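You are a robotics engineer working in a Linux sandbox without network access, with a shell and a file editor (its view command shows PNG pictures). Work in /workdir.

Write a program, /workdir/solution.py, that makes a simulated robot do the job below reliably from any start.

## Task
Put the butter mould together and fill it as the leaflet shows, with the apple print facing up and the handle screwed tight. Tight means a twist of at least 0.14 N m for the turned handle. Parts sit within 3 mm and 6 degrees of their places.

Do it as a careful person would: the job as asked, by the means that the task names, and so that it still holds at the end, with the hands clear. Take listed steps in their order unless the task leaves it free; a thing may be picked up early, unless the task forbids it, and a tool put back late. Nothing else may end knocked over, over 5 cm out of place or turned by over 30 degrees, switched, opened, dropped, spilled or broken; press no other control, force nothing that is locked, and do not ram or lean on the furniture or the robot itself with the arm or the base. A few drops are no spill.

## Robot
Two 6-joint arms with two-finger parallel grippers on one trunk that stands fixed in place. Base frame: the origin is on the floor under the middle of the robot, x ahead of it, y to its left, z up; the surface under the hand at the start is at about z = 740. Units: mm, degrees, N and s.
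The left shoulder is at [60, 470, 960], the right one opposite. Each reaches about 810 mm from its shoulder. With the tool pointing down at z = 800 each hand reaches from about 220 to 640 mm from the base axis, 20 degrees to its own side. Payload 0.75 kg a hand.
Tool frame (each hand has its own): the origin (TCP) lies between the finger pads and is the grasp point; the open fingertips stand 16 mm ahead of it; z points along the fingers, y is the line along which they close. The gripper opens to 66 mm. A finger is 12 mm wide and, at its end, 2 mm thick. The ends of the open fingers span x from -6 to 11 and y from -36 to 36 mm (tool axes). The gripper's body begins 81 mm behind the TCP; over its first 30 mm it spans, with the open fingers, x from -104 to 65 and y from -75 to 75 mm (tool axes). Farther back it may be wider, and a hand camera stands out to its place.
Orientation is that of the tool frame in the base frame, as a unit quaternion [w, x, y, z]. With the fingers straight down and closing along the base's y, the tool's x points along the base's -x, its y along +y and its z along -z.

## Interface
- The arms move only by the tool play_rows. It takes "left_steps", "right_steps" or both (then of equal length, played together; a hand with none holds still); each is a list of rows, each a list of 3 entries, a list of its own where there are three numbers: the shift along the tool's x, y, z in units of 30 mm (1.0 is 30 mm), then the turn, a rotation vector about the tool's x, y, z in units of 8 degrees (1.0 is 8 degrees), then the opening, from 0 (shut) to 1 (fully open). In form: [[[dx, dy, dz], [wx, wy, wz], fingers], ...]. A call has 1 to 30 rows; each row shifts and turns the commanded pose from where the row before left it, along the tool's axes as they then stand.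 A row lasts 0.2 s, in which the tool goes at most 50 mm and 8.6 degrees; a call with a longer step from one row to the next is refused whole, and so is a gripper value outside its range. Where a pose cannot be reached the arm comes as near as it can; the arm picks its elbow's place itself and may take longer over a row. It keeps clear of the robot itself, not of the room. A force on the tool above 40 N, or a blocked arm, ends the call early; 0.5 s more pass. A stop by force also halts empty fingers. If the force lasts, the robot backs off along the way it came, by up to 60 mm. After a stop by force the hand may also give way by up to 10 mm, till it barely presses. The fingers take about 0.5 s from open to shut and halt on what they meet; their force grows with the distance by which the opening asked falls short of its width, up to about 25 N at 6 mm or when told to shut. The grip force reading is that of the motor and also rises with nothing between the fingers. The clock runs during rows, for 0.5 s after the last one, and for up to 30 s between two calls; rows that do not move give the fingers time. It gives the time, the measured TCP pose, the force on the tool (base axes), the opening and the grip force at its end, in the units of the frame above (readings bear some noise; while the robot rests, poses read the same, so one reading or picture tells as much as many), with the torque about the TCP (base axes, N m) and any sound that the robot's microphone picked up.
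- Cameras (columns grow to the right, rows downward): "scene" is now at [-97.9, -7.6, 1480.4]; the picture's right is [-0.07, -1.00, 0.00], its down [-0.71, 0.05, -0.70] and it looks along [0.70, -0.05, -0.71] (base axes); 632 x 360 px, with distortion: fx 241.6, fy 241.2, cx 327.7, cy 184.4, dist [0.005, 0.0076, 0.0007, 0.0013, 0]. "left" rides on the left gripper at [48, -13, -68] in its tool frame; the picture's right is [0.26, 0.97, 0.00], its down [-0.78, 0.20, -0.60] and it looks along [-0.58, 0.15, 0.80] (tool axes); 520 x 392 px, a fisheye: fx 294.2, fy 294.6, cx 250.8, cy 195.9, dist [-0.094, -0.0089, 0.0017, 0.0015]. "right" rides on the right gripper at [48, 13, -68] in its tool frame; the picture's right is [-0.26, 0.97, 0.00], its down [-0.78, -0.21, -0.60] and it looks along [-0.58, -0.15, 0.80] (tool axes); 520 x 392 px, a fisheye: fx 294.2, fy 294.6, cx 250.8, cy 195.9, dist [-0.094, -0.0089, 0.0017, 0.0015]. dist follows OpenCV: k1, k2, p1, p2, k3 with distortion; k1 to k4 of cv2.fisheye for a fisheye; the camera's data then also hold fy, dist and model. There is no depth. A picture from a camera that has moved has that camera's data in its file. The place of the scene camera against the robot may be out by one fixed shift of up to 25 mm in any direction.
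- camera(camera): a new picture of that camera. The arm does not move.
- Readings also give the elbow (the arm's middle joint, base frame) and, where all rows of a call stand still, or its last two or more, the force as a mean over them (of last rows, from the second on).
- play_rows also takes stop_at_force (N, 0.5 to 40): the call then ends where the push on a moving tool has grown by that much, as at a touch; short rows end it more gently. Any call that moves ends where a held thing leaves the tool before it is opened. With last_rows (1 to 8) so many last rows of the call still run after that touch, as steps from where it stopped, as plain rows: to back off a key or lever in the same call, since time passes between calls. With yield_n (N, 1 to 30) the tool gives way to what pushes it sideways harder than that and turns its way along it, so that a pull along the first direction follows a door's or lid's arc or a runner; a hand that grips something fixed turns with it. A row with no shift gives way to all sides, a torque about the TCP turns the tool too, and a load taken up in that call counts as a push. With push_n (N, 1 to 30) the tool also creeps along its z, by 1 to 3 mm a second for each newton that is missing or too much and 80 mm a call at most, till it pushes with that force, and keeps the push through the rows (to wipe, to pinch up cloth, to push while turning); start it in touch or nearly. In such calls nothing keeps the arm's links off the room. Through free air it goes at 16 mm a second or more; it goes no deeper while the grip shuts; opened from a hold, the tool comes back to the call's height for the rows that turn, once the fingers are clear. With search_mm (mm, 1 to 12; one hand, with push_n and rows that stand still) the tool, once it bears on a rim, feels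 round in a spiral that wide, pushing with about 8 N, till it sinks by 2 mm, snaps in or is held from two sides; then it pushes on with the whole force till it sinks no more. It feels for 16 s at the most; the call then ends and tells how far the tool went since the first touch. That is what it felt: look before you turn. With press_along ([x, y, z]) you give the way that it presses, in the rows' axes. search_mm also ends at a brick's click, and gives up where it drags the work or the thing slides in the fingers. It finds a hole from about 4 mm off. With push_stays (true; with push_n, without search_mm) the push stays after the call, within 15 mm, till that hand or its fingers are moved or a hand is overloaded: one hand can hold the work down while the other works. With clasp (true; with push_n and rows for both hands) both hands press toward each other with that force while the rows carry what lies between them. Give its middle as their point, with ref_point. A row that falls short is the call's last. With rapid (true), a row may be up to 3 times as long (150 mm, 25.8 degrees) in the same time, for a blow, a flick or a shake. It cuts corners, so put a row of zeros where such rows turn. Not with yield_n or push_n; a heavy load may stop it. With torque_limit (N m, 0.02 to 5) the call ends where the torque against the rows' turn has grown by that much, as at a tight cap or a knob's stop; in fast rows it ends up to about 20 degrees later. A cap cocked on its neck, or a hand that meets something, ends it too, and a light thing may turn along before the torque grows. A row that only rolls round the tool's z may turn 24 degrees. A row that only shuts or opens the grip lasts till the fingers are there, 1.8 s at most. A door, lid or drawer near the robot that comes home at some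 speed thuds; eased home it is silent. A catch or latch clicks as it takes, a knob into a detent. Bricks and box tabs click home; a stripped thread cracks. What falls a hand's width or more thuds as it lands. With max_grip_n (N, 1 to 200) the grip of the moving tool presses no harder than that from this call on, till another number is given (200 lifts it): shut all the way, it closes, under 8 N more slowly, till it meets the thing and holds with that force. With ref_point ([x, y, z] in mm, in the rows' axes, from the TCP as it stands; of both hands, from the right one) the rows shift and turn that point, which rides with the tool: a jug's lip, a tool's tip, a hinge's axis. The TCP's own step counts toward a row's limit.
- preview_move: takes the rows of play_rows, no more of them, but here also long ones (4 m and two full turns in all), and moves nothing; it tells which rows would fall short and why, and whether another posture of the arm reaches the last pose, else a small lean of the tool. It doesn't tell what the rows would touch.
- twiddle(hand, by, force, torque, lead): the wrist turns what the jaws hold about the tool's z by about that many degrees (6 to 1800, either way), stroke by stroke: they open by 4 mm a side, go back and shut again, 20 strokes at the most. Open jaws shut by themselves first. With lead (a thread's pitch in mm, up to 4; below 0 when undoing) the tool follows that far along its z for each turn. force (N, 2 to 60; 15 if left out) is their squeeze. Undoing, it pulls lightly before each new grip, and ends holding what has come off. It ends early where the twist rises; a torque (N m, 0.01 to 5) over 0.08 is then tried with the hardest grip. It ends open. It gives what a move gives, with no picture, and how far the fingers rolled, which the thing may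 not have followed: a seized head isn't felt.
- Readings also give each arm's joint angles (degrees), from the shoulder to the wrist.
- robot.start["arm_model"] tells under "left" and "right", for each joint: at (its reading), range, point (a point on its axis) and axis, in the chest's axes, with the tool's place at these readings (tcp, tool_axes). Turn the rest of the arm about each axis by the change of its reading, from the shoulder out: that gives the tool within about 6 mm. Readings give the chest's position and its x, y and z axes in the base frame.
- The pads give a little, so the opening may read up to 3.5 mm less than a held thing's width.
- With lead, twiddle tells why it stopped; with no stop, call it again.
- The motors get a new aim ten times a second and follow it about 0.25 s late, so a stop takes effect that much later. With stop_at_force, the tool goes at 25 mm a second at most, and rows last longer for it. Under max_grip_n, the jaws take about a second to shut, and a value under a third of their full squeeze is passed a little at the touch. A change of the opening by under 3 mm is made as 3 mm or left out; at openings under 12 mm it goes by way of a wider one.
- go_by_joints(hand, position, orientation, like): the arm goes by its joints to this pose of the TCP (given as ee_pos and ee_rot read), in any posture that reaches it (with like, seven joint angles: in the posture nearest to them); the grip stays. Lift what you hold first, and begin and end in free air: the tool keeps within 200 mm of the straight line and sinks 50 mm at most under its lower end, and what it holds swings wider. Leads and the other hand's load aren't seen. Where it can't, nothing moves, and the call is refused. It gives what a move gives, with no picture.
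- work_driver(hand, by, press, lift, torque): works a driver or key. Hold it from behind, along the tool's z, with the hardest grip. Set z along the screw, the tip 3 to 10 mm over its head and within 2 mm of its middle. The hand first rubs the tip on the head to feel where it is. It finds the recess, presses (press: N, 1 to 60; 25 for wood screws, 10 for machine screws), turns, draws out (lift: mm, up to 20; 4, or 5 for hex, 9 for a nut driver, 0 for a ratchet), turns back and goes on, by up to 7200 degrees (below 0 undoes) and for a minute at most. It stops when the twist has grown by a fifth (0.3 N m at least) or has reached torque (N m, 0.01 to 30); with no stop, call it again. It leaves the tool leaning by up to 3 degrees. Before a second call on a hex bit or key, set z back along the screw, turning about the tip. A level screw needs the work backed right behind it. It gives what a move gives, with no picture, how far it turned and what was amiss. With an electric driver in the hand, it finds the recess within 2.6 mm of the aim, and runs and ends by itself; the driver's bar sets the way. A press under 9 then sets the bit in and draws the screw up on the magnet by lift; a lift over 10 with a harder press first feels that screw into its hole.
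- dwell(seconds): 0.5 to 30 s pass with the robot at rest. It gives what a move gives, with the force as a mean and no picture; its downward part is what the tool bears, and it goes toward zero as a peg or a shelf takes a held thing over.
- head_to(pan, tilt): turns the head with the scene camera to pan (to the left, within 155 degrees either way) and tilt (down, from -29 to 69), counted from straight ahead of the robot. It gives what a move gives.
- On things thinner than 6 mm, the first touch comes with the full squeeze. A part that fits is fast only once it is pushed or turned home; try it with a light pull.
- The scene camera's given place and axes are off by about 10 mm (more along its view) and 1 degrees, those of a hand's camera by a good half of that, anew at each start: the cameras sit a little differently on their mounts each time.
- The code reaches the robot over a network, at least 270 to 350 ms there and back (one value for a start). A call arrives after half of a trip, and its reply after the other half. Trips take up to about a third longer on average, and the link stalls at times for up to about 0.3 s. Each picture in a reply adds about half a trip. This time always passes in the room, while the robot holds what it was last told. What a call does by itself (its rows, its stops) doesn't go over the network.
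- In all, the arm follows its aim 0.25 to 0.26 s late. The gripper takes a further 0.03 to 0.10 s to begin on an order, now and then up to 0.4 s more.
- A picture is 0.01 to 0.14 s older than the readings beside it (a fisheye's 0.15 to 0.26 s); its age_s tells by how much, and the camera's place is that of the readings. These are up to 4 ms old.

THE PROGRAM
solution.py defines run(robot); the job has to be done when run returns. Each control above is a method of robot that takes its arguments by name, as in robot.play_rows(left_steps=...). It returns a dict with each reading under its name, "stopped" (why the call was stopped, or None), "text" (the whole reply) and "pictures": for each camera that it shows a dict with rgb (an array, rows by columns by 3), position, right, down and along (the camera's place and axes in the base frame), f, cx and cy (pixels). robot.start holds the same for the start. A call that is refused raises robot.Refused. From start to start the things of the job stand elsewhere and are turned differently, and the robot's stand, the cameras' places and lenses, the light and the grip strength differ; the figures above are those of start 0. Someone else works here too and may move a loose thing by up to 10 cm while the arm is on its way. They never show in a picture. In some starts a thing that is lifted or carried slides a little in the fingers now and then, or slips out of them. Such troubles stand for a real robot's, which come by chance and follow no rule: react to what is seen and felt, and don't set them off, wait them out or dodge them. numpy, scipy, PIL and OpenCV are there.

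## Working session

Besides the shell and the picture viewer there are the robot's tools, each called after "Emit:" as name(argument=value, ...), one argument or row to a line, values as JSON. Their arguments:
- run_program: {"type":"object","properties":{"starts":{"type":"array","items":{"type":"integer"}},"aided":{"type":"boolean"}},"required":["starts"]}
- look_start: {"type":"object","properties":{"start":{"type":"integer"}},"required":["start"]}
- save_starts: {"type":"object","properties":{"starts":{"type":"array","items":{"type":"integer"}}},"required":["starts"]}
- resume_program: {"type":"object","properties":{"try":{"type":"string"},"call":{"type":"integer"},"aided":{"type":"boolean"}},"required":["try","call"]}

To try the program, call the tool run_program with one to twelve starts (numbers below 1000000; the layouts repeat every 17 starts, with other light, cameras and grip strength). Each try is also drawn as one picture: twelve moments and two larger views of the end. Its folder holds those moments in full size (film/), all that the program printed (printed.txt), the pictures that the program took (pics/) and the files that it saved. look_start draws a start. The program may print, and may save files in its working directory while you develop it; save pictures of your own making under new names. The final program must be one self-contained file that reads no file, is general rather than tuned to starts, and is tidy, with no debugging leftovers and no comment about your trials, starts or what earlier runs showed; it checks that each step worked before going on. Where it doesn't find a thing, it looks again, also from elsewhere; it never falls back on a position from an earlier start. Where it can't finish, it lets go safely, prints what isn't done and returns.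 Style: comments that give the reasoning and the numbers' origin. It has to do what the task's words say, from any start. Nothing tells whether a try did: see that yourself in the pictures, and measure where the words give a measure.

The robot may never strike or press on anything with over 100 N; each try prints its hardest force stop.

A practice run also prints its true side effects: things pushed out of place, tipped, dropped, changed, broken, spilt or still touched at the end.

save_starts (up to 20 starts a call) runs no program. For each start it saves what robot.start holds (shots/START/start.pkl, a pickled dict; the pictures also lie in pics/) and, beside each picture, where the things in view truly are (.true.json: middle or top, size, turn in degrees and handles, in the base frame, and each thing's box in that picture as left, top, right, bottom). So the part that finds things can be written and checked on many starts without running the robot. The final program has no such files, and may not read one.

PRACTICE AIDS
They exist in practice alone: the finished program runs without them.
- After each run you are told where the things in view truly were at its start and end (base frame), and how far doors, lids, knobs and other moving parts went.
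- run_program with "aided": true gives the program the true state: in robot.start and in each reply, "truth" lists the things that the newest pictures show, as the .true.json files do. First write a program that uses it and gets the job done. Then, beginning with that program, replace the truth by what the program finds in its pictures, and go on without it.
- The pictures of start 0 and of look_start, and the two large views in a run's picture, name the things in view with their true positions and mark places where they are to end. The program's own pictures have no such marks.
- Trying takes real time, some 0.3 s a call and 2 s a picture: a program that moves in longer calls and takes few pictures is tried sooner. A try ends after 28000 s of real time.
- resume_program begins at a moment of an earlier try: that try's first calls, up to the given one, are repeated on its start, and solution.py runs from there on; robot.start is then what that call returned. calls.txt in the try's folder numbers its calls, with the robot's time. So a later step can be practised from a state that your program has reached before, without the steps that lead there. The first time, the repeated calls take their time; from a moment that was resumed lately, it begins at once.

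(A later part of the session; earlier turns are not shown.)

```bash
cd /workdir; head -c 28000 src/h_job.py
```

```text
# ----------------------------------------------------------- seeing the table

def hand_pose(x, y, z, azimuth=0.0, lean=0.0):
    return shift(x, y, z) @ turn(z=azimuth) @ turn(y=-lean) @ DOWN


# Views (x, y, z, azimuth, lean) that cover the left half of the table from different sides.
SURVEY = np.array([(330, 380, 980, 0, 0), (290, 130, 980, 0, 0), (330, 200, 960, -50, 10), (490, 160, 970, 0, 0),
                   (480, 330, 960, -70, 0), (530, 400, 970, -10, 0), (400, 200, 970, 70, 0)])
PARKED = (260, 640, 1000, 40, 0)

# The leaflet's steps. Each kind's seats on the base: their places along it and their height; how far above
# its seat a part first meets others; and about how far above it the fingers let go. They do not fit between
# the walls and the butter or the pressing board, and an end held further down would lever the sides over.
# The handle's seat is where its thread begins.
Fit = collections.namedtuple("Fit", "places height entry drop")
FITS = {
    "print": Fit([0], 24, 9, 0),
    "side": Fit([0], 14.3, 22, 0),
    "end": Fit([-56.9, 56.9], 24.7, 66, 16),
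    "clamp": Fit([-74.35, 74.35], 66.5, 24, 0),
    "butter": Fit([0], 36, 54, 30),
    "press": Fit([0], 80, 10.5, 8),
    "handle": Fit([0], 100, 10.5, 0),
}
SHUT_IN_BY = {"print": "side", "side": "clamp", "end": "clamp", "butter": "press", "press": "handle"}
RIM = 90.5  # height of the walls


class Bench:
    """Both arms, and what they know of the table. One arm works at a time; the other one is parked."""

    def __init__(self, robot):
        self.robot, self.world = robot, World()
        self.arms = [Arm(self.world, robot, side) for side in ("left", "right")]
        self.mould = guises("base", 1)[0]  # what to look for when the base is lost
        self.homes = {}  # for each kind of thing, its pose when it was first touched

    @property
    def base(self):
        return self.bodies("base")[0]

    def bodies(self, kind):
        return [b for b in self.world.bodies if b.kind == kind]

    def fitted(self, kind):
        return [b for b in self.bodies(kind) if b.parent in self.bodies("base")]

    def home(self, rack):
        """Where a rack stood before it was touched. Found anew, it may be known the other way round."""
        home = self.homes.get(rack.kind, rack.pose())
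        return home if home[:3, 0] @ rack.pose()[:3, 0] > 0 else home @ turn(z=180)

    def missing(self):
        return [kind for kind, count in COUNTS.items() if len(self.bodies(kind)) < count]

    def seats(self, kind):
        """The poses that a kind of part may take, in the base's axes: for each place both ways round."""
        fit, sides = FITS[kind], sorted(self.fitted("side"), key=lambda b: b.local[1, 3])
        if kind == "side":
            return np.array([turn(z=a) @ shift(y=-35.8, z=fit.height) for a in (0, 0, 180, 180)])
        seats = [shift(x, 0, fit.height) for x in fit.places]
        if kind == "handle":
            seats = [b.local @ shift(z=fit.height - FITS["press"].height) for b in self.fitted("press")] or seats
        elif len(sides) == 2 and kind != "print":
            # The sides have a millimetre of play, and their grooves and notches with them.
            near, far = (b.local @ shift(z=0 if b.lean else 70) for b in sides)
            pairs = [(apply(near, (x, 0, 0)), apply(far, (-x, 0, 0))) for x in fit.places]
            seats = [shift(*(a + b)[:2] / 2, fit.height) @ turn(z=(heading(b - a) - 90) * (len(pairs) > 1)) for a, b in pairs]
        return np.array([seat @ turn(z=a) for seat in seats for a in (0, 180)])

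    def seat_of(self, body):
        """The number of the place that the body is seated in, or None. The fits themselves bound it sideways."""
        slack = {"side": [5, 5, 2.8, 12, 5, 6], "handle": [5, 5, 7, 8, 8, 360]}.get(body.kind, [5, 5, 2.8, 5, 5, 6])
        for k, seat in enumerate(self.seats(body.kind) if body.parent is self.base else ()):
            off = unstep(inv(seat) @ body.local)
            off[2] = max(off[2], -off[2] - 6)  # nothing can lie under its seat; that is the picture's error
            if (off * np.where(np.arange(6) == 2, 1, np.sign(off)) < slack).all():
                return k // 2

    def open_seats(self, kind):
        filled = [self.seat_of(body) for body in self.bodies(kind)]
        return [k for k in range(2 * COUNTS[kind]) if k // 2 not in filled]

    def nearest_arm(self, point):
        return self.arms[int(point[1] < 0)]

    def mirrored(self, arm, x, y, z, azimuth, lean):
        """The joints for a pose given for the left arm."""
        k = np.sign(SHOULDER[arm.side][1])
        return within_reach(arm, hand_pose(x, k * y, z, k * azimuth, lean), 0)

    def park(self, arm):
        if not arm.parked:
            arm.travel(self.mirrored(arm, *PARKED))
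            arm.parked = True

    def go(self, arm, q):
        self.park(arm.other)
        arm.parked = False
        arm.travel(q)

    def leans(self, body):
        """The leans that a body may have; a clamp keeps the sides upright."""
        holder = getattr(body.parent, "kind", None)
        return (0,) if holder == "base" and (body.kind != "side" or self.fitted("clamp")) else LEANS.get(holder, (0,))

    def locate(self, picture, body, plays=(0, 3, 10), enough=0.75):
        """Matches a body, allowing for a lean, for a nudge to it or to what it stands in, and for an arm that
        reads worse than usual. Returns how well it fitted."""
        def suppose(guess):
            play, lean = guess
            picture.arm.tool.loosen(min(play, 3) * np.array([1, 1, 1, 0.15, 0.15, 0.15]))
            body.root().loosen(play * ON_TABLE * [1, 1, 1, 1, 1, 0.7], axes=pose(None, body.root().middle()))
            if body.parent:
                body.loosen(min(play, 2) * np.array([0.5, 0.5, 0.3, 1.5, 1.5, 0.5]))
            elif body.kind == "handle":  # lying, it can tip by 11 degrees from its knob onto its foot
                body.loosen([0, 0, 0, 0, min(2 * play, 7), 0], axes=body.pose() @ shift(-16.7, 0, 22.4))
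            if len(leans) > 1:
                loose = np.array([0.1, 0.2, 0, 0.7, 0, 0.1] if body.kind == "side" else [0.2, 0.1, 0, 0, 0.7, 0.1])
                body.loosen(loose * (1 if lean == body.lean or body.parent.kind == "base" else 3))
            body.set_lean(lean)

        leans = self.leans(body)
        guesses = {(play, lean): 0.05 * (k + (lean != body.lean)) for k, play in enumerate(plays) for lean in leans}
        share = self.world.follow(picture, body, suppose, guesses, enough)
        body.lean = max(leans, key=lambda lean: (body.pose() @ inv(body.tilt(lean)))[2, 2])  # the fit may have undone the guess
        return share

    def observe(self, picture, skip=()):
        """Corrects all that a picture shows. Returns how well each body fitted (None: not in view)."""
        near = [b for b in self.world.bodies if b not in skip and (b.kind == "base" or len(self.leans(b)) > 1)]
        # Slid along its length, the base still shows its long edges in their places, but fits under 0.68.
        seen = {b: self.locate(picture, b, enough=0.68) if b.kind == "base" else self.locate(picture, b, [0], 0.85)
                for b in near if self.world.in_view(picture, b)}
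        return {**seen, **self.world.observe(picture, [*skip, *seen])}

    def look(self, arm):
        picture = arm.picture()
        return picture, self.observe(picture)

    def views_of(self, arm, point, distances):
        """Looks at a point from straight ahead, from the left and from the right."""
        for distance, swing in zip(distances, (0, 60, -60)):
            self.go(arm, viewpoint(arm, point, distance, swing))
            yield self.look(arm)

    def scene_picture(self):
        for arm in self.arms:
            self.park(arm)
        data = self.robot.camera(camera="scene")["pictures"]["scene"]
        if self.world.scene_camera is None:
            U, _, V = np.linalg.svd(np.c_[data["right"], data["down"], data["along"]])
            self.world.scene_camera = Frame(self.world, None, pose(U @ V, data["position"]), [15, 15, 18, 0.8, 0.8, 0.8])
        picture = Picture(data, white_balance(data["rgb"]))
        self.world.mask_robot(picture)
        return picture

    def calibrate(self):
        """Each hand camera learns its place from its fingers' outlines, and each arm its offsets from the base,
        which is large and easy to find. Returns the pictures of the base."""
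        self.arms[0].call("head_to", pan=0, tilt=48)
        hints = [T[0][:3, 3] for T in proposals(self.world, [self.scene_picture()], self.mould, True, 3)]
        hints += [np.array([x, y, TABLE]) for x, y in ((450, 0), (400, 220), (400, -220))]
        pictures = []
        for arm in self.arms:
            self.go(arm, self.mirrored(arm, *SURVEY[0]))
            for width in (30, 66):
                arm.set_opening(width)
                picture, fingers = arm.picture(mask=False), Fingers(arm.width)
                self.world.match(picture, arm.tool, lambda T: Sighting(picture, fingers, T))
            while not self.bodies("base"):
                if not hints:
                    raise Trouble("the base is not to be found")
                self.go(arm, viewpoint(arm, hints[0], 340))
                find(self.world, [arm.picture()], self.mould, hints.pop(0))
            pictures += [picture for picture, _ in self.views_of(arm, self.base.middle(), (340, 260, 260))]
        return pictures

    def take_stock(self, looks, pictures=(), near=None):
        """Forgets the things that the looks did not show in their places, and searches the pictures for all that lacks."""
        world, tally, lacking = self.world, collections.Counter(), self.missing()
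        pictures = [*pictures, *(picture for picture, _ in looks)]
        for _, seen in looks:
            for body, share in seen.items():
                if share is not None and (near is None or np.linalg.norm(body.middle() - near) < 200):
                    # In the mould wood shows poorly on wood, so there one sighting outweighs several misses.
                    tally[body] += -1 if not share else 3 if body.parent and body.parent.kind == "base" else 1
        for body in sorted(world.bodies, key=lambda b: b.parent is not None):
            members = body.group()[1:] or [body] if "rack" in body.kind else body.group()
            # A part in the mould may be hidden by those that come after it, or by one that fell on it.
            hidden = body in self.fitted(body.kind) and (lacking or any(tally[b] > 0 for b in self.fitted(SHUT_IN_BY.get(body.kind))))
            if body in world.bodies and not hidden and sum(tally[b] for b in members) < (-1 if body.parent else 0):
                note("LOST", body.kind)
                self.forget(body.root() if "rack" in body.root().kind else body)  # a rack is found best with its boards
        with world.reviewing():
            map_table(world, pictures)
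            for kind in COUNTS:
                while len(self.bodies(kind)) < COUNTS[kind] and self.search(kind, pictures, near):
                    pass
            if not self.bodies("slate"):
                find(world, pictures, guises("slate", 1)[0], near)
            map_table(world, pictures)

    def forget(self, body):
        if body.kind == "base":
            self.mould = [(b.kind, inv(body.pose()) @ b.pose()) for b in body.group()]
        elif body.kind in FITS:
            self.world.lost[body.kind] = body.pose()
        self.world.bodies = [b for b in self.world.bodies if not b.rides_on(body)]

    def search(self, kind, pictures, near):
        """Looks for a part in its rack, on the table and in the mould. Returns whether it was found."""
        world = self.world
        if kind == "base" or not self.bodies("base"):
            return kind == "base" and find(world, pictures, self.mould, near)
        rack, slots = RACK_SLOTS.get(kind, (None, ()))
        due = all(not self.open_seats(earlier) for earlier in list(FITS)[:list(FITS).index(kind)])
        groups = guises(kind, 0 if self.bodies(rack) else COUNTS[kind] - len(self.bodies(kind)))
        found = (any(find_in(world, pictures, kind, holder, T, lean) for holder in self.bodies(rack) for lean in LEANS[rack] for T in slots)
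                 or any(find(world, pictures, group, near) for group in groups)
                 or due and world.handled[kind] and
                 any(find_in(world, pictures, kind, self.base, T) for T in self.seats(kind)[self.open_seats(kind)[::2]]))
        body = world.bodies[-1]
        if found and body.parent is None and body.kind in world.lost:  # it may have fallen into its seat
            body.attach(self.base)
            if self.seat_of(body) is None:
                body.attach(None)
        return found

    def survey(self, pictures=()):
        """Looks over the whole table, and again from shifted places as long as something lacks."""
        for offset in ((0, 0, 0, 0, 0), (-40, 50, -30, 25, 10), (30, -40, -40, -25, 15)):
            looks = []
            for arm in sorted(self.arms, key=lambda arm: arm.parked):
                for view in SURVEY + offset:
                    self.go(arm, self.mirrored(arm, *view))
                    looks.append(self.look(arm))
            scene = self.scene_picture()
            for base in self.bodies("base"):
                self.world.see(scene, base)
            self.take_stock(looks, [scene, *pictures])
            if not self.missing():
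                return
            pictures = []
        raise Trouble("not to be found: " + ", ".join(self.missing()))


# ---------------------------------------------------------------- single acts

class Hands(Bench):
    """Picking up, setting down, sliding, fitting and screwing. Each act raises Trouble unless it is seen or felt to work."""

    def confirm(self, arm, body):
        """Takes a picture, which has to show the body about where it is expected."""
        picture, was = arm.picture(), inv(arm.pose()) @ body.pose()
        share = self.locate(picture, body)
        note("confirm", body.kind, share, unstep(inv(was) @ inv(arm.pose()) @ body.pose()))
        self.observe(picture, [body])
        if not share:
            raise Trouble(f"the {body.kind} is not where it was")

    def check_hold(self, arm):
        """Measures how the part sits in the fingers, between which it may have slid or swung."""
        def suppose(slid):
            arm.held.local = shift(slid or 0) @ arm.held.local
            arm.held.loosen([0.7, 0.1, 0.7, 0.2, 0.9, 0.2] if slid is None else [2.5, 0.1, 6, 0.2, 4, 0.2], axes=arm.pose())

        def doubt():
            # A part slides out of the fingers; only a push takes it deeper, and by a few millimetres.
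            return max(-(arm.held.local @ inv(was))[2, 3] - 3, 0) / 50

        was = arm.held.local
        if arm.width < arm.grip.width - 5:
            raise Trouble(f"the {arm.held.kind} has slipped out")
        # Few edges tell a board's place along its length, so each stretch of it is searched by itself.
        picture, guesses = arm.picture(), {None: 0, **{slid: 0.03 + abs(slid) / 600 for slid in range(-12, 13, 4)}}
        share = self.world.follow(picture, arm.held, suppose, guesses, 0.93, doubt)
        note("hold", share, unstep(inv(arm.held.local @ arm.grip.after)))
        if not share:
            raise Trouble(f"the {arm.held.kind} is not seen in the hand")
        return picture

    def reach_for(self, arm, body, grip):
        """Brings the open fingers down round a part, steering by the hand's camera."""
        def above(height):
            T = body.upright() @ grip.before
            up = unit([0, 0, 1] - T[2, 1] * T[:3, 1])  # along the pads, should the part lie tilted
            return shift(*height * up) @ T

        def miss():
            return (arm.pose() - above(0))[:3, 3]

        top = apply(body.pose(), body.shape.points)[:, 2].max() - apply(above(0), (3.5, 0, 16))[2]
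        arm.opening = grip.gape(body)
        self.go(arm, arm.joints_for(above(max(APPROACH, top + 15))))
        if body.kind == "handle" and body.parent is None:
            body.loosen([3, 3, 0, 0, 0, 3], axes=pose(None, body.middle()))  # it rolls
        self.confirm(arm, body)
        hover, landed = top + 9, np.clip(grip.depth - 3, 5, 12)
        for _ in range(4):
            if reach_cost(arm, above(0)) > 5:
                raise Trouble(f"the {body.kind} has moved out of reach")
            arm.opening = grip.gape(body)
            arm.settle(above(hover))
            self.confirm(arm, body)
            if np.linalg.norm((arm.pose() - above(hover))[:2, 3]) > 4.5 or arm.opening < grip.gape(body):
                continue  # it has moved or tipped
            arm.line(above(0), 3)
            # A hand that stays high may have landed on the part, and correcting would only press on it.
            # If the next picture shows the part in its place again, it is the arm that lags.
            if miss()[2] < landed and np.linalg.norm(miss() * [1, 1, 0.5]) > 1.5:
                arm.settle(above(0), 1.5, 3)
            note("at grip", unstep(inv(above(0)) @ arm.pose()))
            if miss()[2] < 3.5 and np.linalg.norm(miss()) < 6:
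                return
            landed = 12
        raise Trouble(f"the fingers do not get down to the {body.kind}")

    def ease_shut(self, arm, body, grip):
        """Narrows the fingers step by step, so that they turn a board square and upright without flinging it."""
        for width in np.arange(grip.width + 1, arm.opening - 3, 4)[::-1]:
            arm.set_opening(width)
        body.set_lean(0)

    def shut_on(self, arm, body, grip):
        self.homes.setdefault(body.root().kind, body.root().pose())
        if grip.skew or body.lean:
            self.ease_shut(arm, body, grip)
        arm.set_opening(0, max_grip_n=5.5 if body.kind == "butter" else 200)  # butter dents from 7 N on
        note("gripped", arm.width, arm.reply[arm.side + "_gripper_force"])
        if not -4 < arm.width - grip.width < 3:
            raise Trouble(f"the {body.kind} is not square between the fingers")

    def pick(self, arm, body, grip):
        self.reach_for(arm, body, grip)
        self.shut_on(arm, body, grip)
        # The pads square the part up and centre it; along them it stays where it was. Its rack turns with it.
        support, was = body.root(), body.pose()
        body.attach(arm.tool)
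        body.local = step(unstep(body.local @ grip.before) * [1, 0, 1, 0, 1, 0]) @ inv(grip.after)
        body.loosen(np.array([1.0, 0.5, 1.0, 1.0, 1.5, 1.0]) * (2 if grip.skew else 1), [1, 0, 1, 0, 1, 0], arm.pose())
        arm.held, arm.grip = body, grip
        self.world.handled[body.kind] += 1
        if support is not body:
            support.set_pose(was @ turn(z=0.9 * grip.skew) @ inv(was) @ support.pose())
            support.loosen((1.5 + abs(grip.skew) / 4) * ON_TABLE)
        height = max(FITS[body.kind].entry + 8, 30) if support is self.base and support is not body else 30
        arm.settle(shift(z=height) @ arm.pose(), 3.0, 4)  # the base's weight alone pulls the arm down by 25 mm
        self.check_hold(arm)

    def withdraw(self, arm):
        """Opens the fingers a little and takes them straight up."""
        held, arm.held = arm.width, None
        if arm.opening < held + 5:
            arm.set_opening(held + 11)
            if arm.width < arm.opening - 4:
                # The fingers press on walls from within and would lift them: they go up barely open.
                note("WEDGED", held, arm.width)
                arm.set_opening(held + 1.5)
        arm.rise(APPROACH)

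    def set_down(self, arm, goal):
        """Stands the held part on the table."""
        def above(height):
            return shift(z=height) @ goal @ inv(body.local)

        body = arm.held
        self.go(arm, arm.joints_for(above(25)))
        with contextlib.suppress(Trouble):  # seen or not, it has to be put down
            self.check_hold(arm)
        arm.settle(above(8), 2.0)
        arm.line(above(-3), 2)
        if body.pose()[2, 3] > goal[2, 3] + 2:
            arm.line(above(-7), 2)
        note("set down", unstep(inv(goal) @ body.pose()))
        body.attach(None)
        body.set_pose(shift(*(body.pose() - goal)[:2, 3]) @ goal)
        body.loosen(2.5 * ON_TABLE, [1, 1, 0, 0, 0, 1], pose(None, body.middle()))
        self.withdraw(arm)
        self.confirm(arm, body)

    def carry(self, arm, body, grip, goal):
        self.pick(arm, body, grip)
        self.set_down(arm, goal)

    def slide(self, arm, body, grip, goal):
        """Slides a thing, and the rack that it may stand in, along the table."""
        self.reach_for(arm, body, grip)
        if grip.width:
            self.shut_on(arm, body, grip)
        start, end = (shift(z=0 if grip.width else -7) @ T for T in (arm.pose(), goal @ grip.after))
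        arm.line(start)
        arm.line(end, 3, start)
        root = body.root()
        root.set_pose(goal @ inv(body.pose()) @ root.pose())
        root.loosen(4 * ON_TABLE, axes=pose(None, root.middle()))
        if "rack" in root.kind:  # the board may have slipped along its slot and left the rack behind
            body.attach(None)
            root.loosen([9, 0, 0, 0, 0, 0])
            body.attach(root)
        self.withdraw(arm)
        self.confirm(arm, body)

    def check_mould(self, arm):
        """Measures the held part and the mould under it in one picture."""
        def shares():
            seen = self.observe(picture, [arm.held])
            note("mould", [(b.kind, round(float(seen[b]), 2)) for b in self.base.group() if seen.get(b) is not None])
            return {body: seen[body] > 0 for body in self.base.group() if seen.get(body) is not None}

        picture = self.check_hold(arm)
        found = shares()
        if 2 * sum(found.values()) < len(found):
            any(self.locate(picture, body) for body in found)
            found = shares()
            if 3 * sum(found.values()) < len(found):
                raise Trouble("the mould is not as it was")

    def shaken(self):
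        """After a push the mould may have slid a little, and its parts within their play."""
        self.base.loosen(0.7 * ON_TABLE)
        for part in self.base.group()[1:]:
            part.loosen([0.3, 0.3, 0.05, 0.3, 0.1, 0.1])

    def lower_into(self, arm, seat):
        """Lowers the held part into its seat (a function that gives its pose), or as near to it as the fingers can go."""
        def above(height, aside=0.0):
            return shift(z=height) @ seat() @ shift(aside) @ inv(body.local)

        def miss():
            return unstep(inv(seat()) @ body.pose())

        body, entry, aside = arm.held, FITS[arm.held.kind].entry, 0.0
        self.go(arm, arm.joints_for(above(entry + 25)))
        for next_aside in (0, 1.2, -1.2, 0):
            self.check_mould(arm)
            note("wait", miss())
            for height, within in [(entry + 11, 1.2)] + [(entry + 5, 0.9)] * 3:
                arm.settle(above(height, aside), within)
                self.check_mould(arm)
                note("hover", miss())
                if within < 1 and (np.abs(miss() - [aside, 0, height, 0, 0, 0]) < [1.5, 1.5, 3.5, 3, 2, 2]).all():
                    break
            tips = apply(inv(self.base.pose()) @ above(0), np.array(Fingers(arm.width).corners)[:, 0])[..., 2].min()
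            drop = max(RIM + 2.5 - tips, 0) if body.kind in ("butter", "press") else FITS[body.kind].drop
            # An end that just misses the grooves spreads the sides; swayed along them, it lets them fall back onto it.
            sways = [0, 1.3, -1.3] if body.kind == "end" else []
            # The shake leaves the hand within 3 mm of its command, at full stretch 6; more, and the part bears on a rim.
            lag = 4.5 + 3 * arm.stretch(arm.q)
            while height > drop and miss()[2] < height + lag:
                height = max(height - (9 if sways or height > entry else 12), drop - 1)
                arm.line(above(height, sways.pop(0) if sways else aside * (height > entry - 10 or body.kind == "side")), 2)
                note("down", height, miss(), np.array(arm.reply[arm.side + "_force"]))
            if 2.5 < miss()[2] - drop < lag - 1:
                arm.line(above(2 * drop - 1 - miss()[2]), 2)
                note("lag", miss())
            if miss()[2] > 4.5 and body.kind in ("print", "side"):
                arm.feel_in(8, 4)  # only the base is firm enough to be felt over
            self.shaken()
            self.check_mould(arm)
            note("end", miss())
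            # The walls leave the butter 3 mm of play each way, so they do not centre it.
            for _ in range(4 * (body.kind == "butter")):
                if miss()[2] < entry - 3 and np.linalg.norm(miss()[:2]) > 0.9:
                    arm.settle(above(drop), 0.9, 3)
                    self.check_mould(arm)
                    note("centred", miss())
            if miss()[2] < drop + 3.8 and (np.abs(miss()[:2]) < 5).all():
                return
            note("AGAIN", body.kind, miss())
            # A side that has tipped came down with one end on the slot's rim: it has to go toward the other.
            aside = aside + 1.8 * np.sign(miss()[4]) if body.kind == "side" and abs(miss()[4]) > 1.5 else next_aside
            arm.rise(max(entry + 15 - miss()[2], 10))
        raise Trouble(f"the {body.kind} does not go in")

    def fit(self, arm, number):
        """Puts the held part into the seat of that number."""
        def seat():
            return self.base.pose() @ self.seats(body.kind)[number]

        body = arm.held
        self.lower_into(arm, seat)
        # Let go, the part settles somewhere between where it was held and its seat.
        resting = seat() @ step(unstep(inv(seat()) @ body.pose()) * [0.5, 0.5, 0, 0, 0, 0.5])
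        body.attach(self.base)
        body.set_pose(resting)
        body.loosen(np.zeros(6), 0)
        self.withdraw(arm)
        picture = arm.picture()
        self.observe(picture, [body])
        share = self.world.follow(picture, body, lambda play: body.loosen(play * np.array([0.7, 0.7, 1, 0.8, 0.8, 0.7])),
                                  {1.2: 0, 4: 0.08, 9: 0.16}, 0.75)
        note("seated", body.kind, share, unstep(inv(seat()) @ body.pose()), [b.lean for b in self.fitted("side")])
        if not share or self.seat_of(body) is None:
            raise Trouble(f"the {body.kind} is not seen in its seat")
        # It lies on its seat, which is known better than a picture from above can tell.
        body.set_pose(seat() @ step(unstep(inv(seat()) @ body.pose()) * [1, 1, 0.3, 0.3, 0.3, 1]))
        body.loosen([0, 0, 0.2, 0.2, 0.2, 0], [1, 1, 0.3, 0.3, 0.3, 1])

    def straighten(self, side):
        """Stands a leaning side upright by narrowing the fingers round its top."""
        _, arm, grip, _ = best_transfer(self.world, side, pinches(76, 20, 0, 12, (0, -20, 20)), side.upright())
        note("STRAIGHTEN", arm and arm.side)
        if not arm:
            raise Trouble("a leaning side is out of reach")
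        self.reach_for(arm, side, grip)
        self.ease_shut(arm, side, grip)
        self.shaken()
        self.withdraw(arm)
        self.look(arm)

    def screw(self, handle):
        """Turns the handle on by one stroke of the wrist. Returns whether it is tight.

        The thread takes three turns. The twist reads up to 0.1 N m of friction, so 0.3 leaves a margin over the
        0.14 asked for. A weak grip slips before that; a twist that stays over 0.24 then still holds 0.14.
        """
        def cost(arm, grip):
            T = handle.pose() @ grip.before
            return reach_cost(arm, T @ turn(z=150)) + abs(arm.joints_for(T)[5] + 150) / 10 + 0.5 * arm.parked

        arm, grip = min(itertools.product(self.arms, SCREWING_GRIPS), key=lambda option: cost(*option))
        self.reach_for(arm, handle, grip)
        self.shut_on(arm, handle, grip)
     
```

```bash
cd /workdir; tail -c +28001 src/h_job.py
```

```text
   tight, start = False, arm.q[5]
        while not tight and arm.q[5] < 145 and arm.roll(160 - arm.q[5], 8, torque_limit=0.1):
            twists = []
            while len(twists) < 8 and max(twists, default=0) < 0.3 and arm.q[5] < 168:
                arm.roll(2, 1)
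                twists.append(arm.twist())
            note("twist", arm.q[5], np.array(twists) * 100)
            tight = len(twists) > 1 and np.mean(twists[-2:]) > 0.24
        # The thread's pitch is 1.5 mm.
        handle.local = handle.local @ shift(z=-1.5 * (arm.q[5] - start) / 360)
        handle.loosen([0.5, 0.5, 0.5, 0.5, 0.5, 0])
        self.shaken()
        self.withdraw(arm)
        self.confirm(arm, handle)
        note("stroke", arm.side, start, tight, unstep(inv(self.seats("handle")[0]) @ handle.local))
        return tight
```

```bash
cd /workdir; cat src/i_steps.py
```

```text
# ------------------------------------------------------------------- the job

EASY = 3.2  # a transfer that costs less than this is made at once


class Job(Hands):
    """Decides what to do next from what is on the table now, so that it can go on after any mishap."""

    def __init__(self, robot):
        super().__init__(robot)
        self.site, self.tight, self.strokes, self.rightings = None, False, 0, 0

    def sparing_rack(self, body, grips):
        """The grips that leave the rack in which a board stands within 22 degrees of how it stood at first."""
        rack = body.root()
        turned = unstep(inv(self.home(rack)) @ rack.pose())[5]
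        return [g for g in grips if "rack" not in rack.kind or not g.skew or abs(turned + g.skew) < 22]

    def off_site(self, body, poses):
        """The poses at which a body leaves room round the mould, where it stands or is to stand."""
        with supposing(self.base, self.base.pose() if self.site is None else self.site):
            return poses[gaps(body, poses, [self.base]) > 60]

    def spots(self, body, worth):
        """Free places on the table for a body, and what each costs; worth(poses) is the cost of going on from there."""
        level = np.array([flat(x, y, yaw) for x in range(260, 580, 30) for y in range(-450, 451, 30) for yaw in range(0, 360, 30)])
        found = []
        for poses in (level @ T for T in stances(body)):
            poses = self.off_site(body, poses[np.linalg.norm(poses[:, :3] - body.pose()[:3], axis=1) @ [40, 40, 40, 1] > 35])
            room = gaps(body, poses, self.world.bodies, self.world.free)
            poses, room = poses[room > 30], room[room > 30]
            cost = worth(poses) + np.linalg.norm(poses[:, :3, 3] - body.middle(), axis=1) / 300
            cost += (poses[:, 2, 2] < 0.97) * ramp(room, 150, 30)  # to turn it upright, the hand comes in low
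            best = np.argsort(cost)[:300]
            found.append((poses[best], cost[best]))
        return [np.concatenate(column) for column in zip(*found)]

    def slides(self, root):
        """Poses to which a thing can be slid without meeting others. A rack has to end within 50 mm and
        30 degrees of its home; 40 and 24 leave room for errors."""
        start, rack = root.pose(), "rack" in root.kind
        origin = self.home(root) if rack else start
        middle = apply(origin, root.shape.middle)
        poses = np.array([shift(*middle) @ turn(z=way) @ shift(far) @ turn(z=spin - way) @ shift(*-middle) @ origin
                          for far in ((10, 25, 40) if rack else (25, 50, 80, 120)) for way in range(0, 360, 30)
                          for spin in ((0, -12, 12, -24, 24) if rack else (0, -20, 20, -40, 40))])
        if self.site is not None and root is not self.base and not rack:
            poses = self.off_site(root, poses)
        ways = np.array([between(start, T, 4) for T in poses]).reshape(-1, 4, 4)
        room = gaps(root, np.vstack([[start], ways]), self.world.bodies, self.world.free)
        return poses[room[1:].reshape(-1, 4).min(1) >= np.clip(room[0], CELL - 1, 10)]

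    def bring_nearer(self, body, grips, goals, rise, direct):
        """Carries or slides a part to where it is easier to take, if that beats the direct cost. Returns whether it did."""
        def worth(poses):
            # Where it is still out of reach, nearer is better.
            far = np.min([np.linalg.norm(poses[:, :3, 3] - shoulder, axis=1) for shoulder in SHOULDER.values()], 0)
            onward = onward_cost(self.arms, grips, poses, goals, rise)
            if (poses[:, 2, 2] < 0.97).any():
                upright = np.array([flat(400, y, yaw) for y in (-250, 250) for yaw in range(0, 360, 60)])
                onward = np.where(poses[:, 2, 2] > 0.97, onward, 3 + onward_cost(self.arms, TURNING_GRIPS[body.kind], poses, upright))
            return 1 + np.minimum(onward, 15 + np.maximum(far - 500, 0) / 8)

        def gainful(poses):
            # A move that gains nothing in reach is a last resort, for a part that is hemmed in or in the way.
            cost, stuck = worth(poses), direct == np.inf and now <= 16 and self.world.handled[body.kind] < 6
            return cost + np.where(cost < min(direct, now - 0.7), 0, 3 if stuck else np.inf)

        root, options = body.root(), []
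        if "rack" in root.kind:  # the slide may use up the turn that the rack is allowed
            grips = [g for g in grips if not g.skew]
        now = worth(body.upright()[None])[0]
        if root is body or root is self.base:
            spots, cost = self.spots(body, gainful)
            holds = MOVING_GRIPS[body.kind] + (TURNING_GRIPS[body.kind] if body.tumbled() else [])
            options.append((best_transfer(self.world, body, holds, spots, cost), self.carry, body, spots))
        if root is body or "rack" in root.kind:
            slides = self.slides(root) @ inv(root.pose())
            cost = gainful(slides @ body.upright()) + (2 if root is body and root is not self.base else 0)
            for member in root.group()[root is not body:]:
                poses = slides @ member.upright()
                options.append((best_transfer(self.world, member, SLIDING_GRIPS[member.kind], poses, cost), self.slide, member, poses))
        (cost, arm, grip, k), act, member, poses = min(options, key=lambda option: option[0][0])
        note("nearer", body.kind, direct, cost, act.__name__, arm and (arm.side, unstep(inv(member.pose()) @ poses[k]), grip.skew))
        if cost >= 1.3 * direct:
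            return False
        act(arm, member, grip, poses[k])
        return True

    def prepare_site(self):
        """Gets the base to where both arms work well on it, with room round it. Returns whether anything was to do."""
        base = self.base
        if self.site is not None and np.linalg.norm((base.pose() - self.site)[:3, 3]) < 12 and abs(base.pose()[:3, 0] @ self.site[:3, 0]) > 0.99:
            if gaps(base, base.pose()[None], self.world.bodies)[0] > 8:
                return False
        sites = np.array([base.pose()] + [flat(x, y, yaw) for x in range(300, 400, 20) for y in range(-60, 61, 20)
                                          for yaw in range(0, 180, 15)])
        cost = 1.5 * (np.arange(len(sites)) > 0)
        for kind, fit in FITS.items():
            grips = [g for g in (SCREWING_GRIPS if kind == "handle" else GRIPS[kind]) if g.cost < 1]
            after, price = np.array([g.after for g in grips]), np.array([g.cost for g in grips])
            arms = {self.nearest_arm(b.middle()) for b in self.bodies(kind)}
            for arm, seat in itertools.product(arms, self.seats(kind)[::2]):
                cost += (price + reach_cost(arm, sites[:, None] @ seat @ after, fit.entry + 25)).min(1) / (2 * len(arms))
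        # The print board goes on first; the other parts have to be picked up beside the standing walls.
        movable = [b for b in self.world.bodies if b.kind in FITS and b.parent is None]
        near = np.array([gaps(base, sites, [b]) < (12 if b.kind == "print" else 35) for b in movable])
        fixed = gaps(base, sites, [b for b in self.world.bodies if b not in movable], self.world.free) < 10
        fixed[0] = False
        k = np.argmin(cost + 1.5 * near.sum(0) + 1000 * fixed)
        self.site = sites[k]
        note("site", k, unstep(sites[k])[[0, 1, 5]], cost[k], [b.kind for b, n in zip(movable, near[:, k]) if n])
        for body in itertools.compress(movable, near[:, k]):
            grips = SCREWING_GRIPS if body.kind == "handle" else GRIPS[body.kind]
            if self.bring_nearer(body, grips, self.site @ self.seats(body.kind), FITS[body.kind].entry + 25, np.inf):
                return True
            raise Trouble(f"the {body.kind} cannot be cleared away")
        if k == 0:
            return False
        goals = np.array([self.site, self.site @ turn(z=180)])
        cost, arm, grip, k = best_transfer(self.world, base, GRIPS["base"], goals)
        if cost > 4 and self.bring_nearer(base, GRIPS["base"], goals, APPROACH, cost):
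            return True
        if not arm:
            raise Trouble("the base is out of reach")
        self.carry(arm, base, grip, goals[k])
        return True

    def deliver(self, kind):
        """Fits one more part of a kind, or does what has to come first."""
        fit, numbers = FITS[kind], self.open_seats(kind)
        grips, rise = SCREWING_GRIPS if kind == "handle" else GRIPS[kind], fit.entry + 25 - fit.drop
        goals = self.base.pose() @ self.seats(kind)[numbers] @ shift(z=fit.drop)
        plans = [(best_transfer(self.world, b, self.sparing_rack(b, grips), goals, 0, rise), b)
                 for b in self.bodies(kind) if self.seat_of(b) is None]
        # The harder board comes first, while the other one can still serve to slide their rack by.
        for (cost, arm, grip, k), body in sorted(plans, key=lambda plan: -plan[0][0]):
            note("plan", kind, cost, arm and (arm.side, unstep(grip.after), grip.skew))
            if cost > EASY and self.bring_nearer(body, grips, goals, rise, cost):
                return
            if arm:
                self.pick(arm, body, grip)
                return self.fit(arm, numbers[k])
        for _, body in plans:  # something else may have been taken for it
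            self.forget(body)
        self.survey()
        raise Trouble(f"the {kind} is out of reach")

    def right_side(self, side):
        """Stands a leaning side upright. An end that has missed its groove pushes the other side over each
        time; so at the third time in a row, the end that is farthest off is taken out again."""
        self.rightings += 1
        if self.rightings < 3 or not self.fitted("end"):
            return self.straighten(side)
        self.rightings, seats = 0, self.base.pose() @ self.seats("end")
        end = max(self.fitted("end"), key=lambda b: min(np.linalg.norm(unstep(inv(seat) @ b.pose())) for seat in seats))
        note("REFIT", unstep(end.local))
        if not self.bring_nearer(end, GRIPS["end"], seats, APPROACH, np.inf):
            raise Trouble("an end that has missed its groove cannot be taken out")

    def advance(self):
        """Does the next thing that is to be done. Returns False when nothing is left."""
        if len(self.base.group()) == 1 and self.prepare_site():
            return True
        self.site = None
        leaning_sides = [b for b in self.fitted("side") if b.lean]
        due = [kind for kind in FITS if self.open_seats(kind)]
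        if leaning_sides and not self.fitted("clamp"):
            self.right_side(leaning_sides[0])
        elif due:
            self.tight, self.strokes, self.rightings = False, 0, 0
            self.deliver(due[0])
        elif not self.tight:
            self.strokes += 1
            if self.strokes > 8:
                raise Trouble("the handle does not get tight")
            self.tight = self.screw(self.bodies("handle")[0])
        else:
            return not self.inspect()
        return True

    def inspect(self):
        """Looks the finished mould over from three sides. Returns whether all parts are in their seats."""
        arm = min(self.arms, key=lambda arm: arm.parked)
        self.take_stock(list(self.views_of(arm, self.base.middle() + [0, 0, 50], (230, 230, 230))))
        note("inspect", [(b.kind, unstep(b.local).round(1).tolist()[:3]) for b in self.base.group()[1:]])
        if self.missing():
            raise Trouble("gone from the mould: " + ", ".join(self.missing()))
        return not any(self.open_seats(kind) for kind in FITS)

    def free_hand(self):
        """Stands what the working hand still holds on a free spot, or lets go of what it is on."""
        arm = min(self.arms, key=lambda arm: arm.parked)
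        body = arm.held
        if body and arm.width > arm.grip.width - 5:
            spots, cost = self.spots(body, lambda poses: reach_cost(arm, poses @ inv(body.local), APPROACH, arm.grip.bend))
            cost += [3 * crowding(self.world, goal @ inv(body.local), arm.width + 11, [body]) for goal in spots]
            if np.isfinite(cost).any():
                arm.rise(np.clip(TABLE + 125 - body.pose()[2, 3], 0, 90))
                return self.set_down(arm, spots[cost.argmin()])
        if body:
            self.forget(body)
        self.withdraw(arm)

    def recover(self):
        """After a mishap: frees the hand, then looks where things are now."""
        arm = min(self.arms, key=lambda arm: arm.parked)
        place, held = np.r_[arm.pose()[:2, 3], TABLE + 20], arm.held
        place[2] += 50 * any(np.linalg.norm((b.middle() - place)[:2]) < 90 for b in self.fitted("side"))
        self.free_hand()
        arm.opening = 66.0
        looks = list(self.views_of(arm, place, (300, 260, 260)))
        if held and held not in self.world.bodies:
            # A fallen part is looked for first, lest what it covers be taken for gone.
            with self.world.reviewing():
                found = self.search(held.kind, [picture for picture, _ in looks], place)
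            looks = list(self.views_of(arm, self.world.bodies[-1].middle() if found else place, (230, 230, 230) if found else (380,) * 3))
        self.take_stock(looks, near=place)
        if self.missing():
            self.survey()

    def work(self):
        """Does the job, going on after mishaps; a dozen of them, or a part that cannot be found, end it."""
        self.survey(self.calibrate())
        mishaps, upset = 0, False
        for _ in range(70):
            try:
                if upset:
                    self.recover()
                upset = False
                checkpoint(self)
                if not self.advance():
                    return
            except (Trouble, self.robot.Refused) as trouble:
                note("TROUBLE", trouble)
                mishaps, upset = mishaps + 1, True
                if mishaps == 12 or str(trouble).startswith("not to be found"):
                    raise
        raise Trouble("too many steps")

    def undone(self):
        if not self.bodies("base"):
            return ["all of it"]
        return [f"the {kind} is not in place" for kind in FITS if self.open_seats(kind)] + ["the handle is not tight"] * (not self.tight)


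def run(robot):
    job = Job(robot)
    try:
        job.work()
        print("The mould is put together and filled, and its handle is tight.")
    except (Trouble, robot.Refused) as trouble:
        print(f"Stopped: {trouble}. Not done: {'; '.join(job.undone())}.")
        with contextlib.suppress(Trouble, robot.Refused):
            job.free_hand()
    for arm in job.arms:
        with contextlib.suppress(Trouble, robot.Refused):
            job.park(arm)
```

```bash
cd /workdir; cat dev/fc.py dev/replay.py dev/n.sh dev/ov.py; ls runs | tail -15; du -sh runs; df -h /workdir | tail -1
```

```text
"replay with the new code from a checkpoint: fc.py RUN ck stop"
from ov import *
from_ck(sys.argv[1],int(sys.argv[2]),int(sys.argv[3]),None,False,False)
"replay a logged run through the current solution.py: replay(run, hook)"
import sys;sys.path.insert(0,'/workdir/dev')
import dbg
from dbg import *
class Done(BaseException): pass
class Fake:
    class Refused(Exception): pass
    def __init__(s,L,stop): s.L=L;s.start=L[0][2];s.i=1;s.last=s.start;s.stop=stop
    def __getattr__(s,name):
        def g(**kw):
            if s.i>=len(s.L) or s.i>=s.stop: raise Done()
            if name=='camera':
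                while s.L[s.i][0]!='camera': s.i+=1;print('skipped',s.i)
            elif s.L[s.i][0]=='camera': print('extra',s.i);return s.last
            r=s.L[s.i][2];s.i+=1
            if 'left_ee_pos' in r: s.last=r
            return r
        return g
def replay(run,stop=10**9,patch=None,quiet=0,own=False):
    src=open(glob.glob(f'/workdir/runs/{run}*')[0]+'/solution.py' if own else '/workdir/solution.py').read()
    G={};exec(compile(src,'solution.py','exec'),G);F=Fake(load(run),stop)
    G['Recorder'].dump=lambda s:None
    n0=G['note'];G['note']=lambda *a:n0(*a) if F.i>quiet else None
    W0=G['World'].__init__
    def init(s): W0(s);G['WORLD']=s
    G['World'].__init__=init
    P0=G['Picture'].__init__;G['PICS']={}
    def pinit(s,*a,**k): P0(s,*a,**k);s.index=F.i;G['PICS']={**dict(list(G['PICS'].items())[-3:]),F.i:s}
    G['Picture'].__init__=pinit
    G['F']=F
    if patch: patch(G)
    try: G['run'](F)
    except Done: pass
    except G['Trouble'] as e: print('Trouble',e)
    return G
def trace(G,lo,hi,z=1.5):
    "print details of matches and draw overlays for pictures lo..hi"
    S=G['Sighting'];r0=S.refine;ims=G['IMS']=[]
    def refine(s,T,cov,x):
        r=r0(s,T,cov,x)
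        if lo<=s.picture.index<=hi:
            kind=[k for k,v in G['SHAPES'].items() if v is s.shape]
            print('   ',s.picture.index,kind,'n',len(s.points),'view %.2f'%s.in_view,'x0',x,'x',r[0],'share %.2f col %.2f'%(r[3],s.colour_share(T@step(r[0]))))
        return r
    S.refine=refine
    o0=G['World'].observe
    def observe(s,p,*a,**k):
        r=o0(s,p,*a,**k)
        if lo<=p.index<=hi:
            im=overlay(s,p,z);cv2.putText(im,str(p.index),(5,20),0,.6,(0,255,255),2);ims.append(im)
        return r
    G['World'].observe=observe
if __name__=='__main__':
    lo,hi=int(sys.argv[2]),int(sys.argv[3]);z=float(sys.argv[4]) if len(sys.argv)>4 else 1.5
    G=replay(sys.argv[1],hi+1,lambda G:trace(G,lo,hi,z),lo,own='own' in sys.argv)
    if G['IMS']: montage(G['IMS'],min(len(G['IMS']),2 if z>1.2 else 3))
# notes of a run between two call numbers, without the routine lines
awk -v a=$2 -v b=$3 '{n=substr($1,2)+0} n>=a && n<=b' /workdir/runs/$1*/notes.txt | grep -vE "${4:- (hold|mould) }" | cut -c1-${5:-120}
"overlays at given calls, replayed from the checkpoint before each: ov.py RUN calls [zoom] [new]"
import sys,re;sys.path.insert(0,'/workdir/dev')
from replay import *
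def from_ck(run,ck,stop,patch=None,own=True,quiet=False,L=None):
    d=glob.glob(f'/workdir/runs/{run}*')[0];L=L or load(run)
    src=open(d+'/solution.py' if own else '/workdir/solution.py').read()
    G={};exec(compile(src,'solution.py','exec'),G)
    off=int(re.search(r"RESUME='.*ck(\d+)",open(d+'/solution.py').read()+"RESUME='ck0")[1])
    G['RESUME']=f'{d}/ck{ck}.pkl' if ck else None;F=Fake(L[ck-off:],stop-ck);G['F']=F
    G['Recorder'].dump=lambda s:None
    if quiet: G['note']=lambda *a:None
    P0=G['Picture'].__init__;G['PICS']={}
    def pinit(s,*a,**k): P0(s,*a,**k);s.index=F.i+ck-1;G['PICS']={**dict(list(G['PICS'].items())[-3:]),s.index:s}
    G['Picture'].__init__=pinit
    if patch: patch(G)
    try: G['run'](F)
    except Done: pass
    return G
def cks(run): return sorted(int(p.split('ck')[-1][:-4]) for p in glob.glob(glob.glob(f'/workdir/runs/{run}*')[0]+'/ck*.pkl'))
if __name__=='__main__':
    run=sys.argv[1];want=[int(a) for a in sys.argv[2].split(',')];z=float(sys.argv[3]) if len(sys.argv)>3 else 1.2;ims=[];L=load(run)
    def patch(G):
        def draw(w):
            if G['PICS']:
                p=G['PICS'][max(G['PICS'])]
                if p.index in mine and not hasattr(p,'done'):
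                    p.done=1;im=overlay(w,p,z,mask=False);cv2.putText(im,str(p.index),(5,20),0,.6,(0,255,255),2);ims.append(im)
        p0=G['Arm'].call;G['Arm'].call=lambda s,*a,**k:(draw(s.world),p0(s,*a,**k))[1]
    groups={}
    for w in want: groups.setdefault(max([0]+[c for c in cks(run) if c<w]),[]).append(w)
    for ck,mine in groups.items(): from_ck(run,ck,max(mine)+2,patch,'new' not in sys.argv,'v' not in sys.argv,L)
    montage(ims,min(len(ims),2 if z>0.9 else 3))
040_start86
041_start77
042_start77
043_start61
043_start62
043_start64
043_start65
043_start66
043_start68
043_start71
043_start74
043_start76
043_start78
043_start81
043_start83
7.6G	runs
/dev/vda        252G  9.6G   72G  12% /
```

```bash
cd /workdir; sh dev/n.sh 043_start66 100 300 "confirm|mould" 150 | head -90
```

```text
[100] plan print 1.56 left [41.2 0.0 18.3 -0.0 -165.0 -0.0] 0
[107] at grip [7.9 6.1 -12.0 -0.6 1.6 1.0]
[112] at grip [9.7 5.2 -12.2 -0.5 1.8 0.9]
[115] at grip [8.4 6.1 -12.0 -0.6 1.7 1.0]
[118] at grip [8.4 4.4 -12.3 -0.6 1.5 0.8]
[118] TROUBLE the fingers do not get down to the print
[126] site 0 [300.5 -22.3 90.0] 0.03 []
[126] plan print 1.51 left [35.5 -0.0 20.4 -177.3 0.0 31.3] 0
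[132] at grip [-8.8 -5.9 -11.0 0.6 -1.6 1.5]
[136] at grip [-9.0 -5.1 -11.2 0.2 -1.4 1.1]
[139] at grip [-9.7 -3.8 -11.5 0.4 -1.6 0.6]
[142] at grip [-8.2 -4.5 -11.6 0.2 -1.4 0.7]
[142] TROUBLE the fingers do not get down to the print
[150] site 0 [300.4 -22.4 90.0] 0.03 []
[150] plan print 1.53 left [35.5 -0.0 20.4 -177.3 0.0 31.3] 0
[158] at grip [-8.9 -6.5 -9.4 0.6 -1.8 1.9]
[164] at grip [-8.4 -5.2 -10.7 0.4 -1.4 1.2]
[167] at grip [-8.8 -2.8 -10.9 0.1 -1.3 0.9]
[170] at grip [-8.6 -5.4 -10.5 0.4 -1.5 1.3]
[170] TROUBLE the fingers do not get down to the print
[178] site 0 [300.4 -22.4 90.0] 0.03 []
[178] plan print 1.51 left [35.5 -0.0 20.4 -177.3 0.0 31.3] 0
[184] at grip [-7.7 -2.5 -10.1 0.1 -1.1 0.7]
[190] at grip [-8.5 -3.8 -11.2 0.1 -1.3 0.7]
[195] at grip [-7.8 -3.3 -10.4 0.3 -1.2 0.9]
[198] at grip [-7.9 -2.8 -10.0 0.3 -1.2 0.9]
[198] TROUBLE the fingers do not get down to the print
[206] site 0 [300.3 -22.5 90.0] 0.03 []
[206] plan print 1.51 left [35.5 -0.0 20.4 -177.3 0.0 31.3] 0
[211] at grip [-9.0 -3.2 -10.5 0.2 -1.2 0.7]
[214] at grip [-9.8 -4.0 -10.3 0.3 -1.8 0.9]
[218] at grip [-9.2 -3.1 -10.7 0.3 -1.4 0.6]
[221] at grip [-8.5 -3.0 -10.4 0.1 -1.2 0.7]
[221] TROUBLE the fingers do not get down to the print
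[229] site 0 [300.3 -22.6 90.0] 0.03 []
[229] plan print 1.52 left [35.5 -0.0 20.4 -177.3 0.0 31.3] 0
[235] at grip [-8.4 -5.6 -9.2 0.2 -1.3 1.1]
[240] at grip [-7.5 -2.6 -10.4 0.2 -0.9 0.6]
[246] at grip [-6.5 -6.8 -8.9 0.7 -1.4 1.0]
[250] at grip [-8.4 -4.0 -9.8 0.3 -1.4 1.0]
[250] TROUBLE the fingers do not get down to the print
[258] site 0 [300.2 -22.6 90.1] 0.03 []
[258] plan print 1.38 left [34.5 -0.0 20.2 -178.5 0.0 23.5] 0
[263] at grip [-7.1 -6.2 -11.0 0.3 -1.3 0.6]
[267] at grip [-7.7 -6.1 -10.7 0.5 -1.5 0.7]
[270] at grip [-7.5 -5.1 -10.7 0.3 -1.5 0.7]
[276] at grip [-4.9 -6.6 -9.5 0.5 -1.1 0.9]
[276] TROUBLE the fingers do not get down to the print
[285] site 0 [300.2 -22.6 90.1] 0.03 []
[285] plan print 1.37 left [34.5 -0.0 20.2 -178.5 0.0 23.5] 0
[291] at grip [-1.0 -0.3 -0.1 0.0 -0.3 0.1]
[292] gripped 56.2 33.2
[295] hold 0.88 [-0.9 -0.2 -0.3 -0.1 -0.1 0.0]
[297] hold 0.9 [-0.7 -0.2 -0.1 0.0 -0.2 -0.1]
[297] wait [1.0 3.6 30.2 -0.1 -0.3 -0.5]
[300] hold 0.89 [-0.7 -0.1 -0.0 0.1 -0.3 -0.1]
[300] hover [-0.8 0.5 19.0 -0.2 -0.0 -0.0]
```

```bash
cd /workdir; sh dev/n.sh 043_start66 100 145 "mould" 150; cat dev/tr.py; cd dev; python tr.py 043_start66 100 120 left; python ov.py 043_start66 102,104,110,131 1.3
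```

```text
[100] confirm base 0.82 [-0.2 -0.1 0.8 -0.1 -0.0 0.0]
[100] plan print 1.56 left [41.2 0.0 18.3 -0.0 -165.0 -0.0] 0
[103] confirm print 0.99 [-0.2 -0.6 0.4 -0.0 0.0 0.1]
[106] confirm print 0.94 [0.2 0.4 -0.3 0.0 0.0 -0.0]
[107] at grip [7.9 6.1 -12.0 -0.6 1.6 1.0]
[111] confirm print 0.93 [0.3 -0.1 -0.0 -0.0 0.0 0.0]
[112] at grip [9.7 5.2 -12.2 -0.5 1.8 0.9]
[114] confirm print 0.93 [0.1 0.0 -0.0 -0.0 0.0 0.0]
[115] at grip [8.4 6.1 -12.0 -0.6 1.7 1.0]
[117] confirm print 0.93 [0.1 -0.0 -0.1 -0.0 -0.0 0.0]
[118] at grip [8.4 4.4 -12.3 -0.6 1.5 0.8]
[118] TROUBLE the fingers do not get down to the print
[126] site 0 [300.5 -22.3 90.0] 0.03 []
[126] plan print 1.51 left [35.5 -0.0 20.4 -177.3 0.0 31.3] 0
[128] confirm print 0.95 [-0.2 -0.1 0.8 -0.0 0.1 -0.0]
[131] confirm print 0.95 [0.3 -0.1 -0.2 -0.0 0.0 -0.0]
[132] at grip [-8.8 -5.9 -11.0 0.6 -1.6 1.5]
[135] confirm print 0.94 [0.1 -0.1 0.0 -0.0 0.0 -0.0]
[136] at grip [-9.0 -5.1 -11.2 0.2 -1.4 1.1]
[138] confirm print 0.94 [-0.0 0.1 -0.1 -0.0 0.0 0.0]
[139] at grip [-9.7 -3.8 -11.5 0.4 -1.6 0.6]
[141] confirm print 0.95 [0.4 -0.0 -0.2 -0.0 -0.0 -0.0]
[142] at grip [-8.2 -4.5 -11.6 0.2 -1.4 0.7]
[142] TROUBLE the fingers do not get down to the print
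"trace of calls: tr.py RUN lo hi [side]"
import sys;sys.path.insert(0,'/workdir/dev')
from replay import *
L=load(sys.argv[1]);side=sys.argv[4] if len(sys.argv)>4 else 'right'
for i in range(int(sys.argv[2]),min(int(sys.argv[3])+1,len(L))):
    n,kw,r=L[i]
    if n=='camera': continue
    rows=kw.get(side+'_steps',[])
    print(i,n[:4],len(rows),'pos',np.round(r[side+'_ee_pos']).astype(int),'F',np.round(r[side+'_force']).astype(int),'q',np.round(r[side+'_joint angles'],0).astype(int)[[0,1,3,4,5,6]],'w',r[side+'_gripper_width'],(r['stopped'] or '')[11:17],(r['stopped'] or '')[60:76],'ADRIFT' if r['stopped'] and 'now the measured' not in r['stopped'] else '',[k[:30] for k in r if 'reach' in k])
101 play 30 pos [598 206 844] F [0 0 4] q [  28   47   60   -5   58 -152] w 65.9    []
102 play 2 pos [592 210 808] F [ 0 -1  3] q [  28   48   64   -6   53 -151] w 65.9    []
104 play 22 pos [595 210 786] F [ 2 -2  1] q [  27   50   65   -6   50 -151] w 65.9    []
105 play 16 pos [591 215 775] F [ 0  0 -2] q [  27   51   66   -6   49 -151] w 65.9    []
107 play 19 pos [595 208 771] F [ 1 -1  9] q [  28   52   65   -7   47 -151] w 65.7    []
108 play 16 pos [589 216 772] F [-6  3 -2] q [  27   51   65   -7   50 -151] w 65.9    []
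109 play 14 pos [590 215 772] F [15 -8 -3] q [  27   51   66   -7   49 -151] w 65.9    []
110 play 14 pos [590 215 774] F [-4  2 -2] q [  27   51   65   -7   49 -151] w 65.9    []
112 play 19 pos [596 209 772] F [ 7 -6  9] q [  28   52   65   -7   47 -151] w 65.7    []
113 play 16 pos [591 214 777] F [-6  3  0] q [  28   51   65   -7   50 -151] w 65.9    []
115 play 20 pos [595 208 771] F [ 7 -6  8] q [  28   52   65   -7   47 -151] w 65.7    []
116 play 16 pos [590 214 773] F [ 1  0 -3] q [  28   51   66   -7   49 -151] w 65.9    []
118 play 19 pos [595 210 772] F [-7  2  7] q [  28   52   65   -7   47 -151] w 65.9    []
119 play 3 pos [595 210 772] F [-6  2  6] q [  28   52   65   -7   47 -151] w 65.9    []
120 play 25 pos [595 209 813] F [ 8 -4 -4] q [  28   48   64   -6   52 -152] w 65.9    []
```

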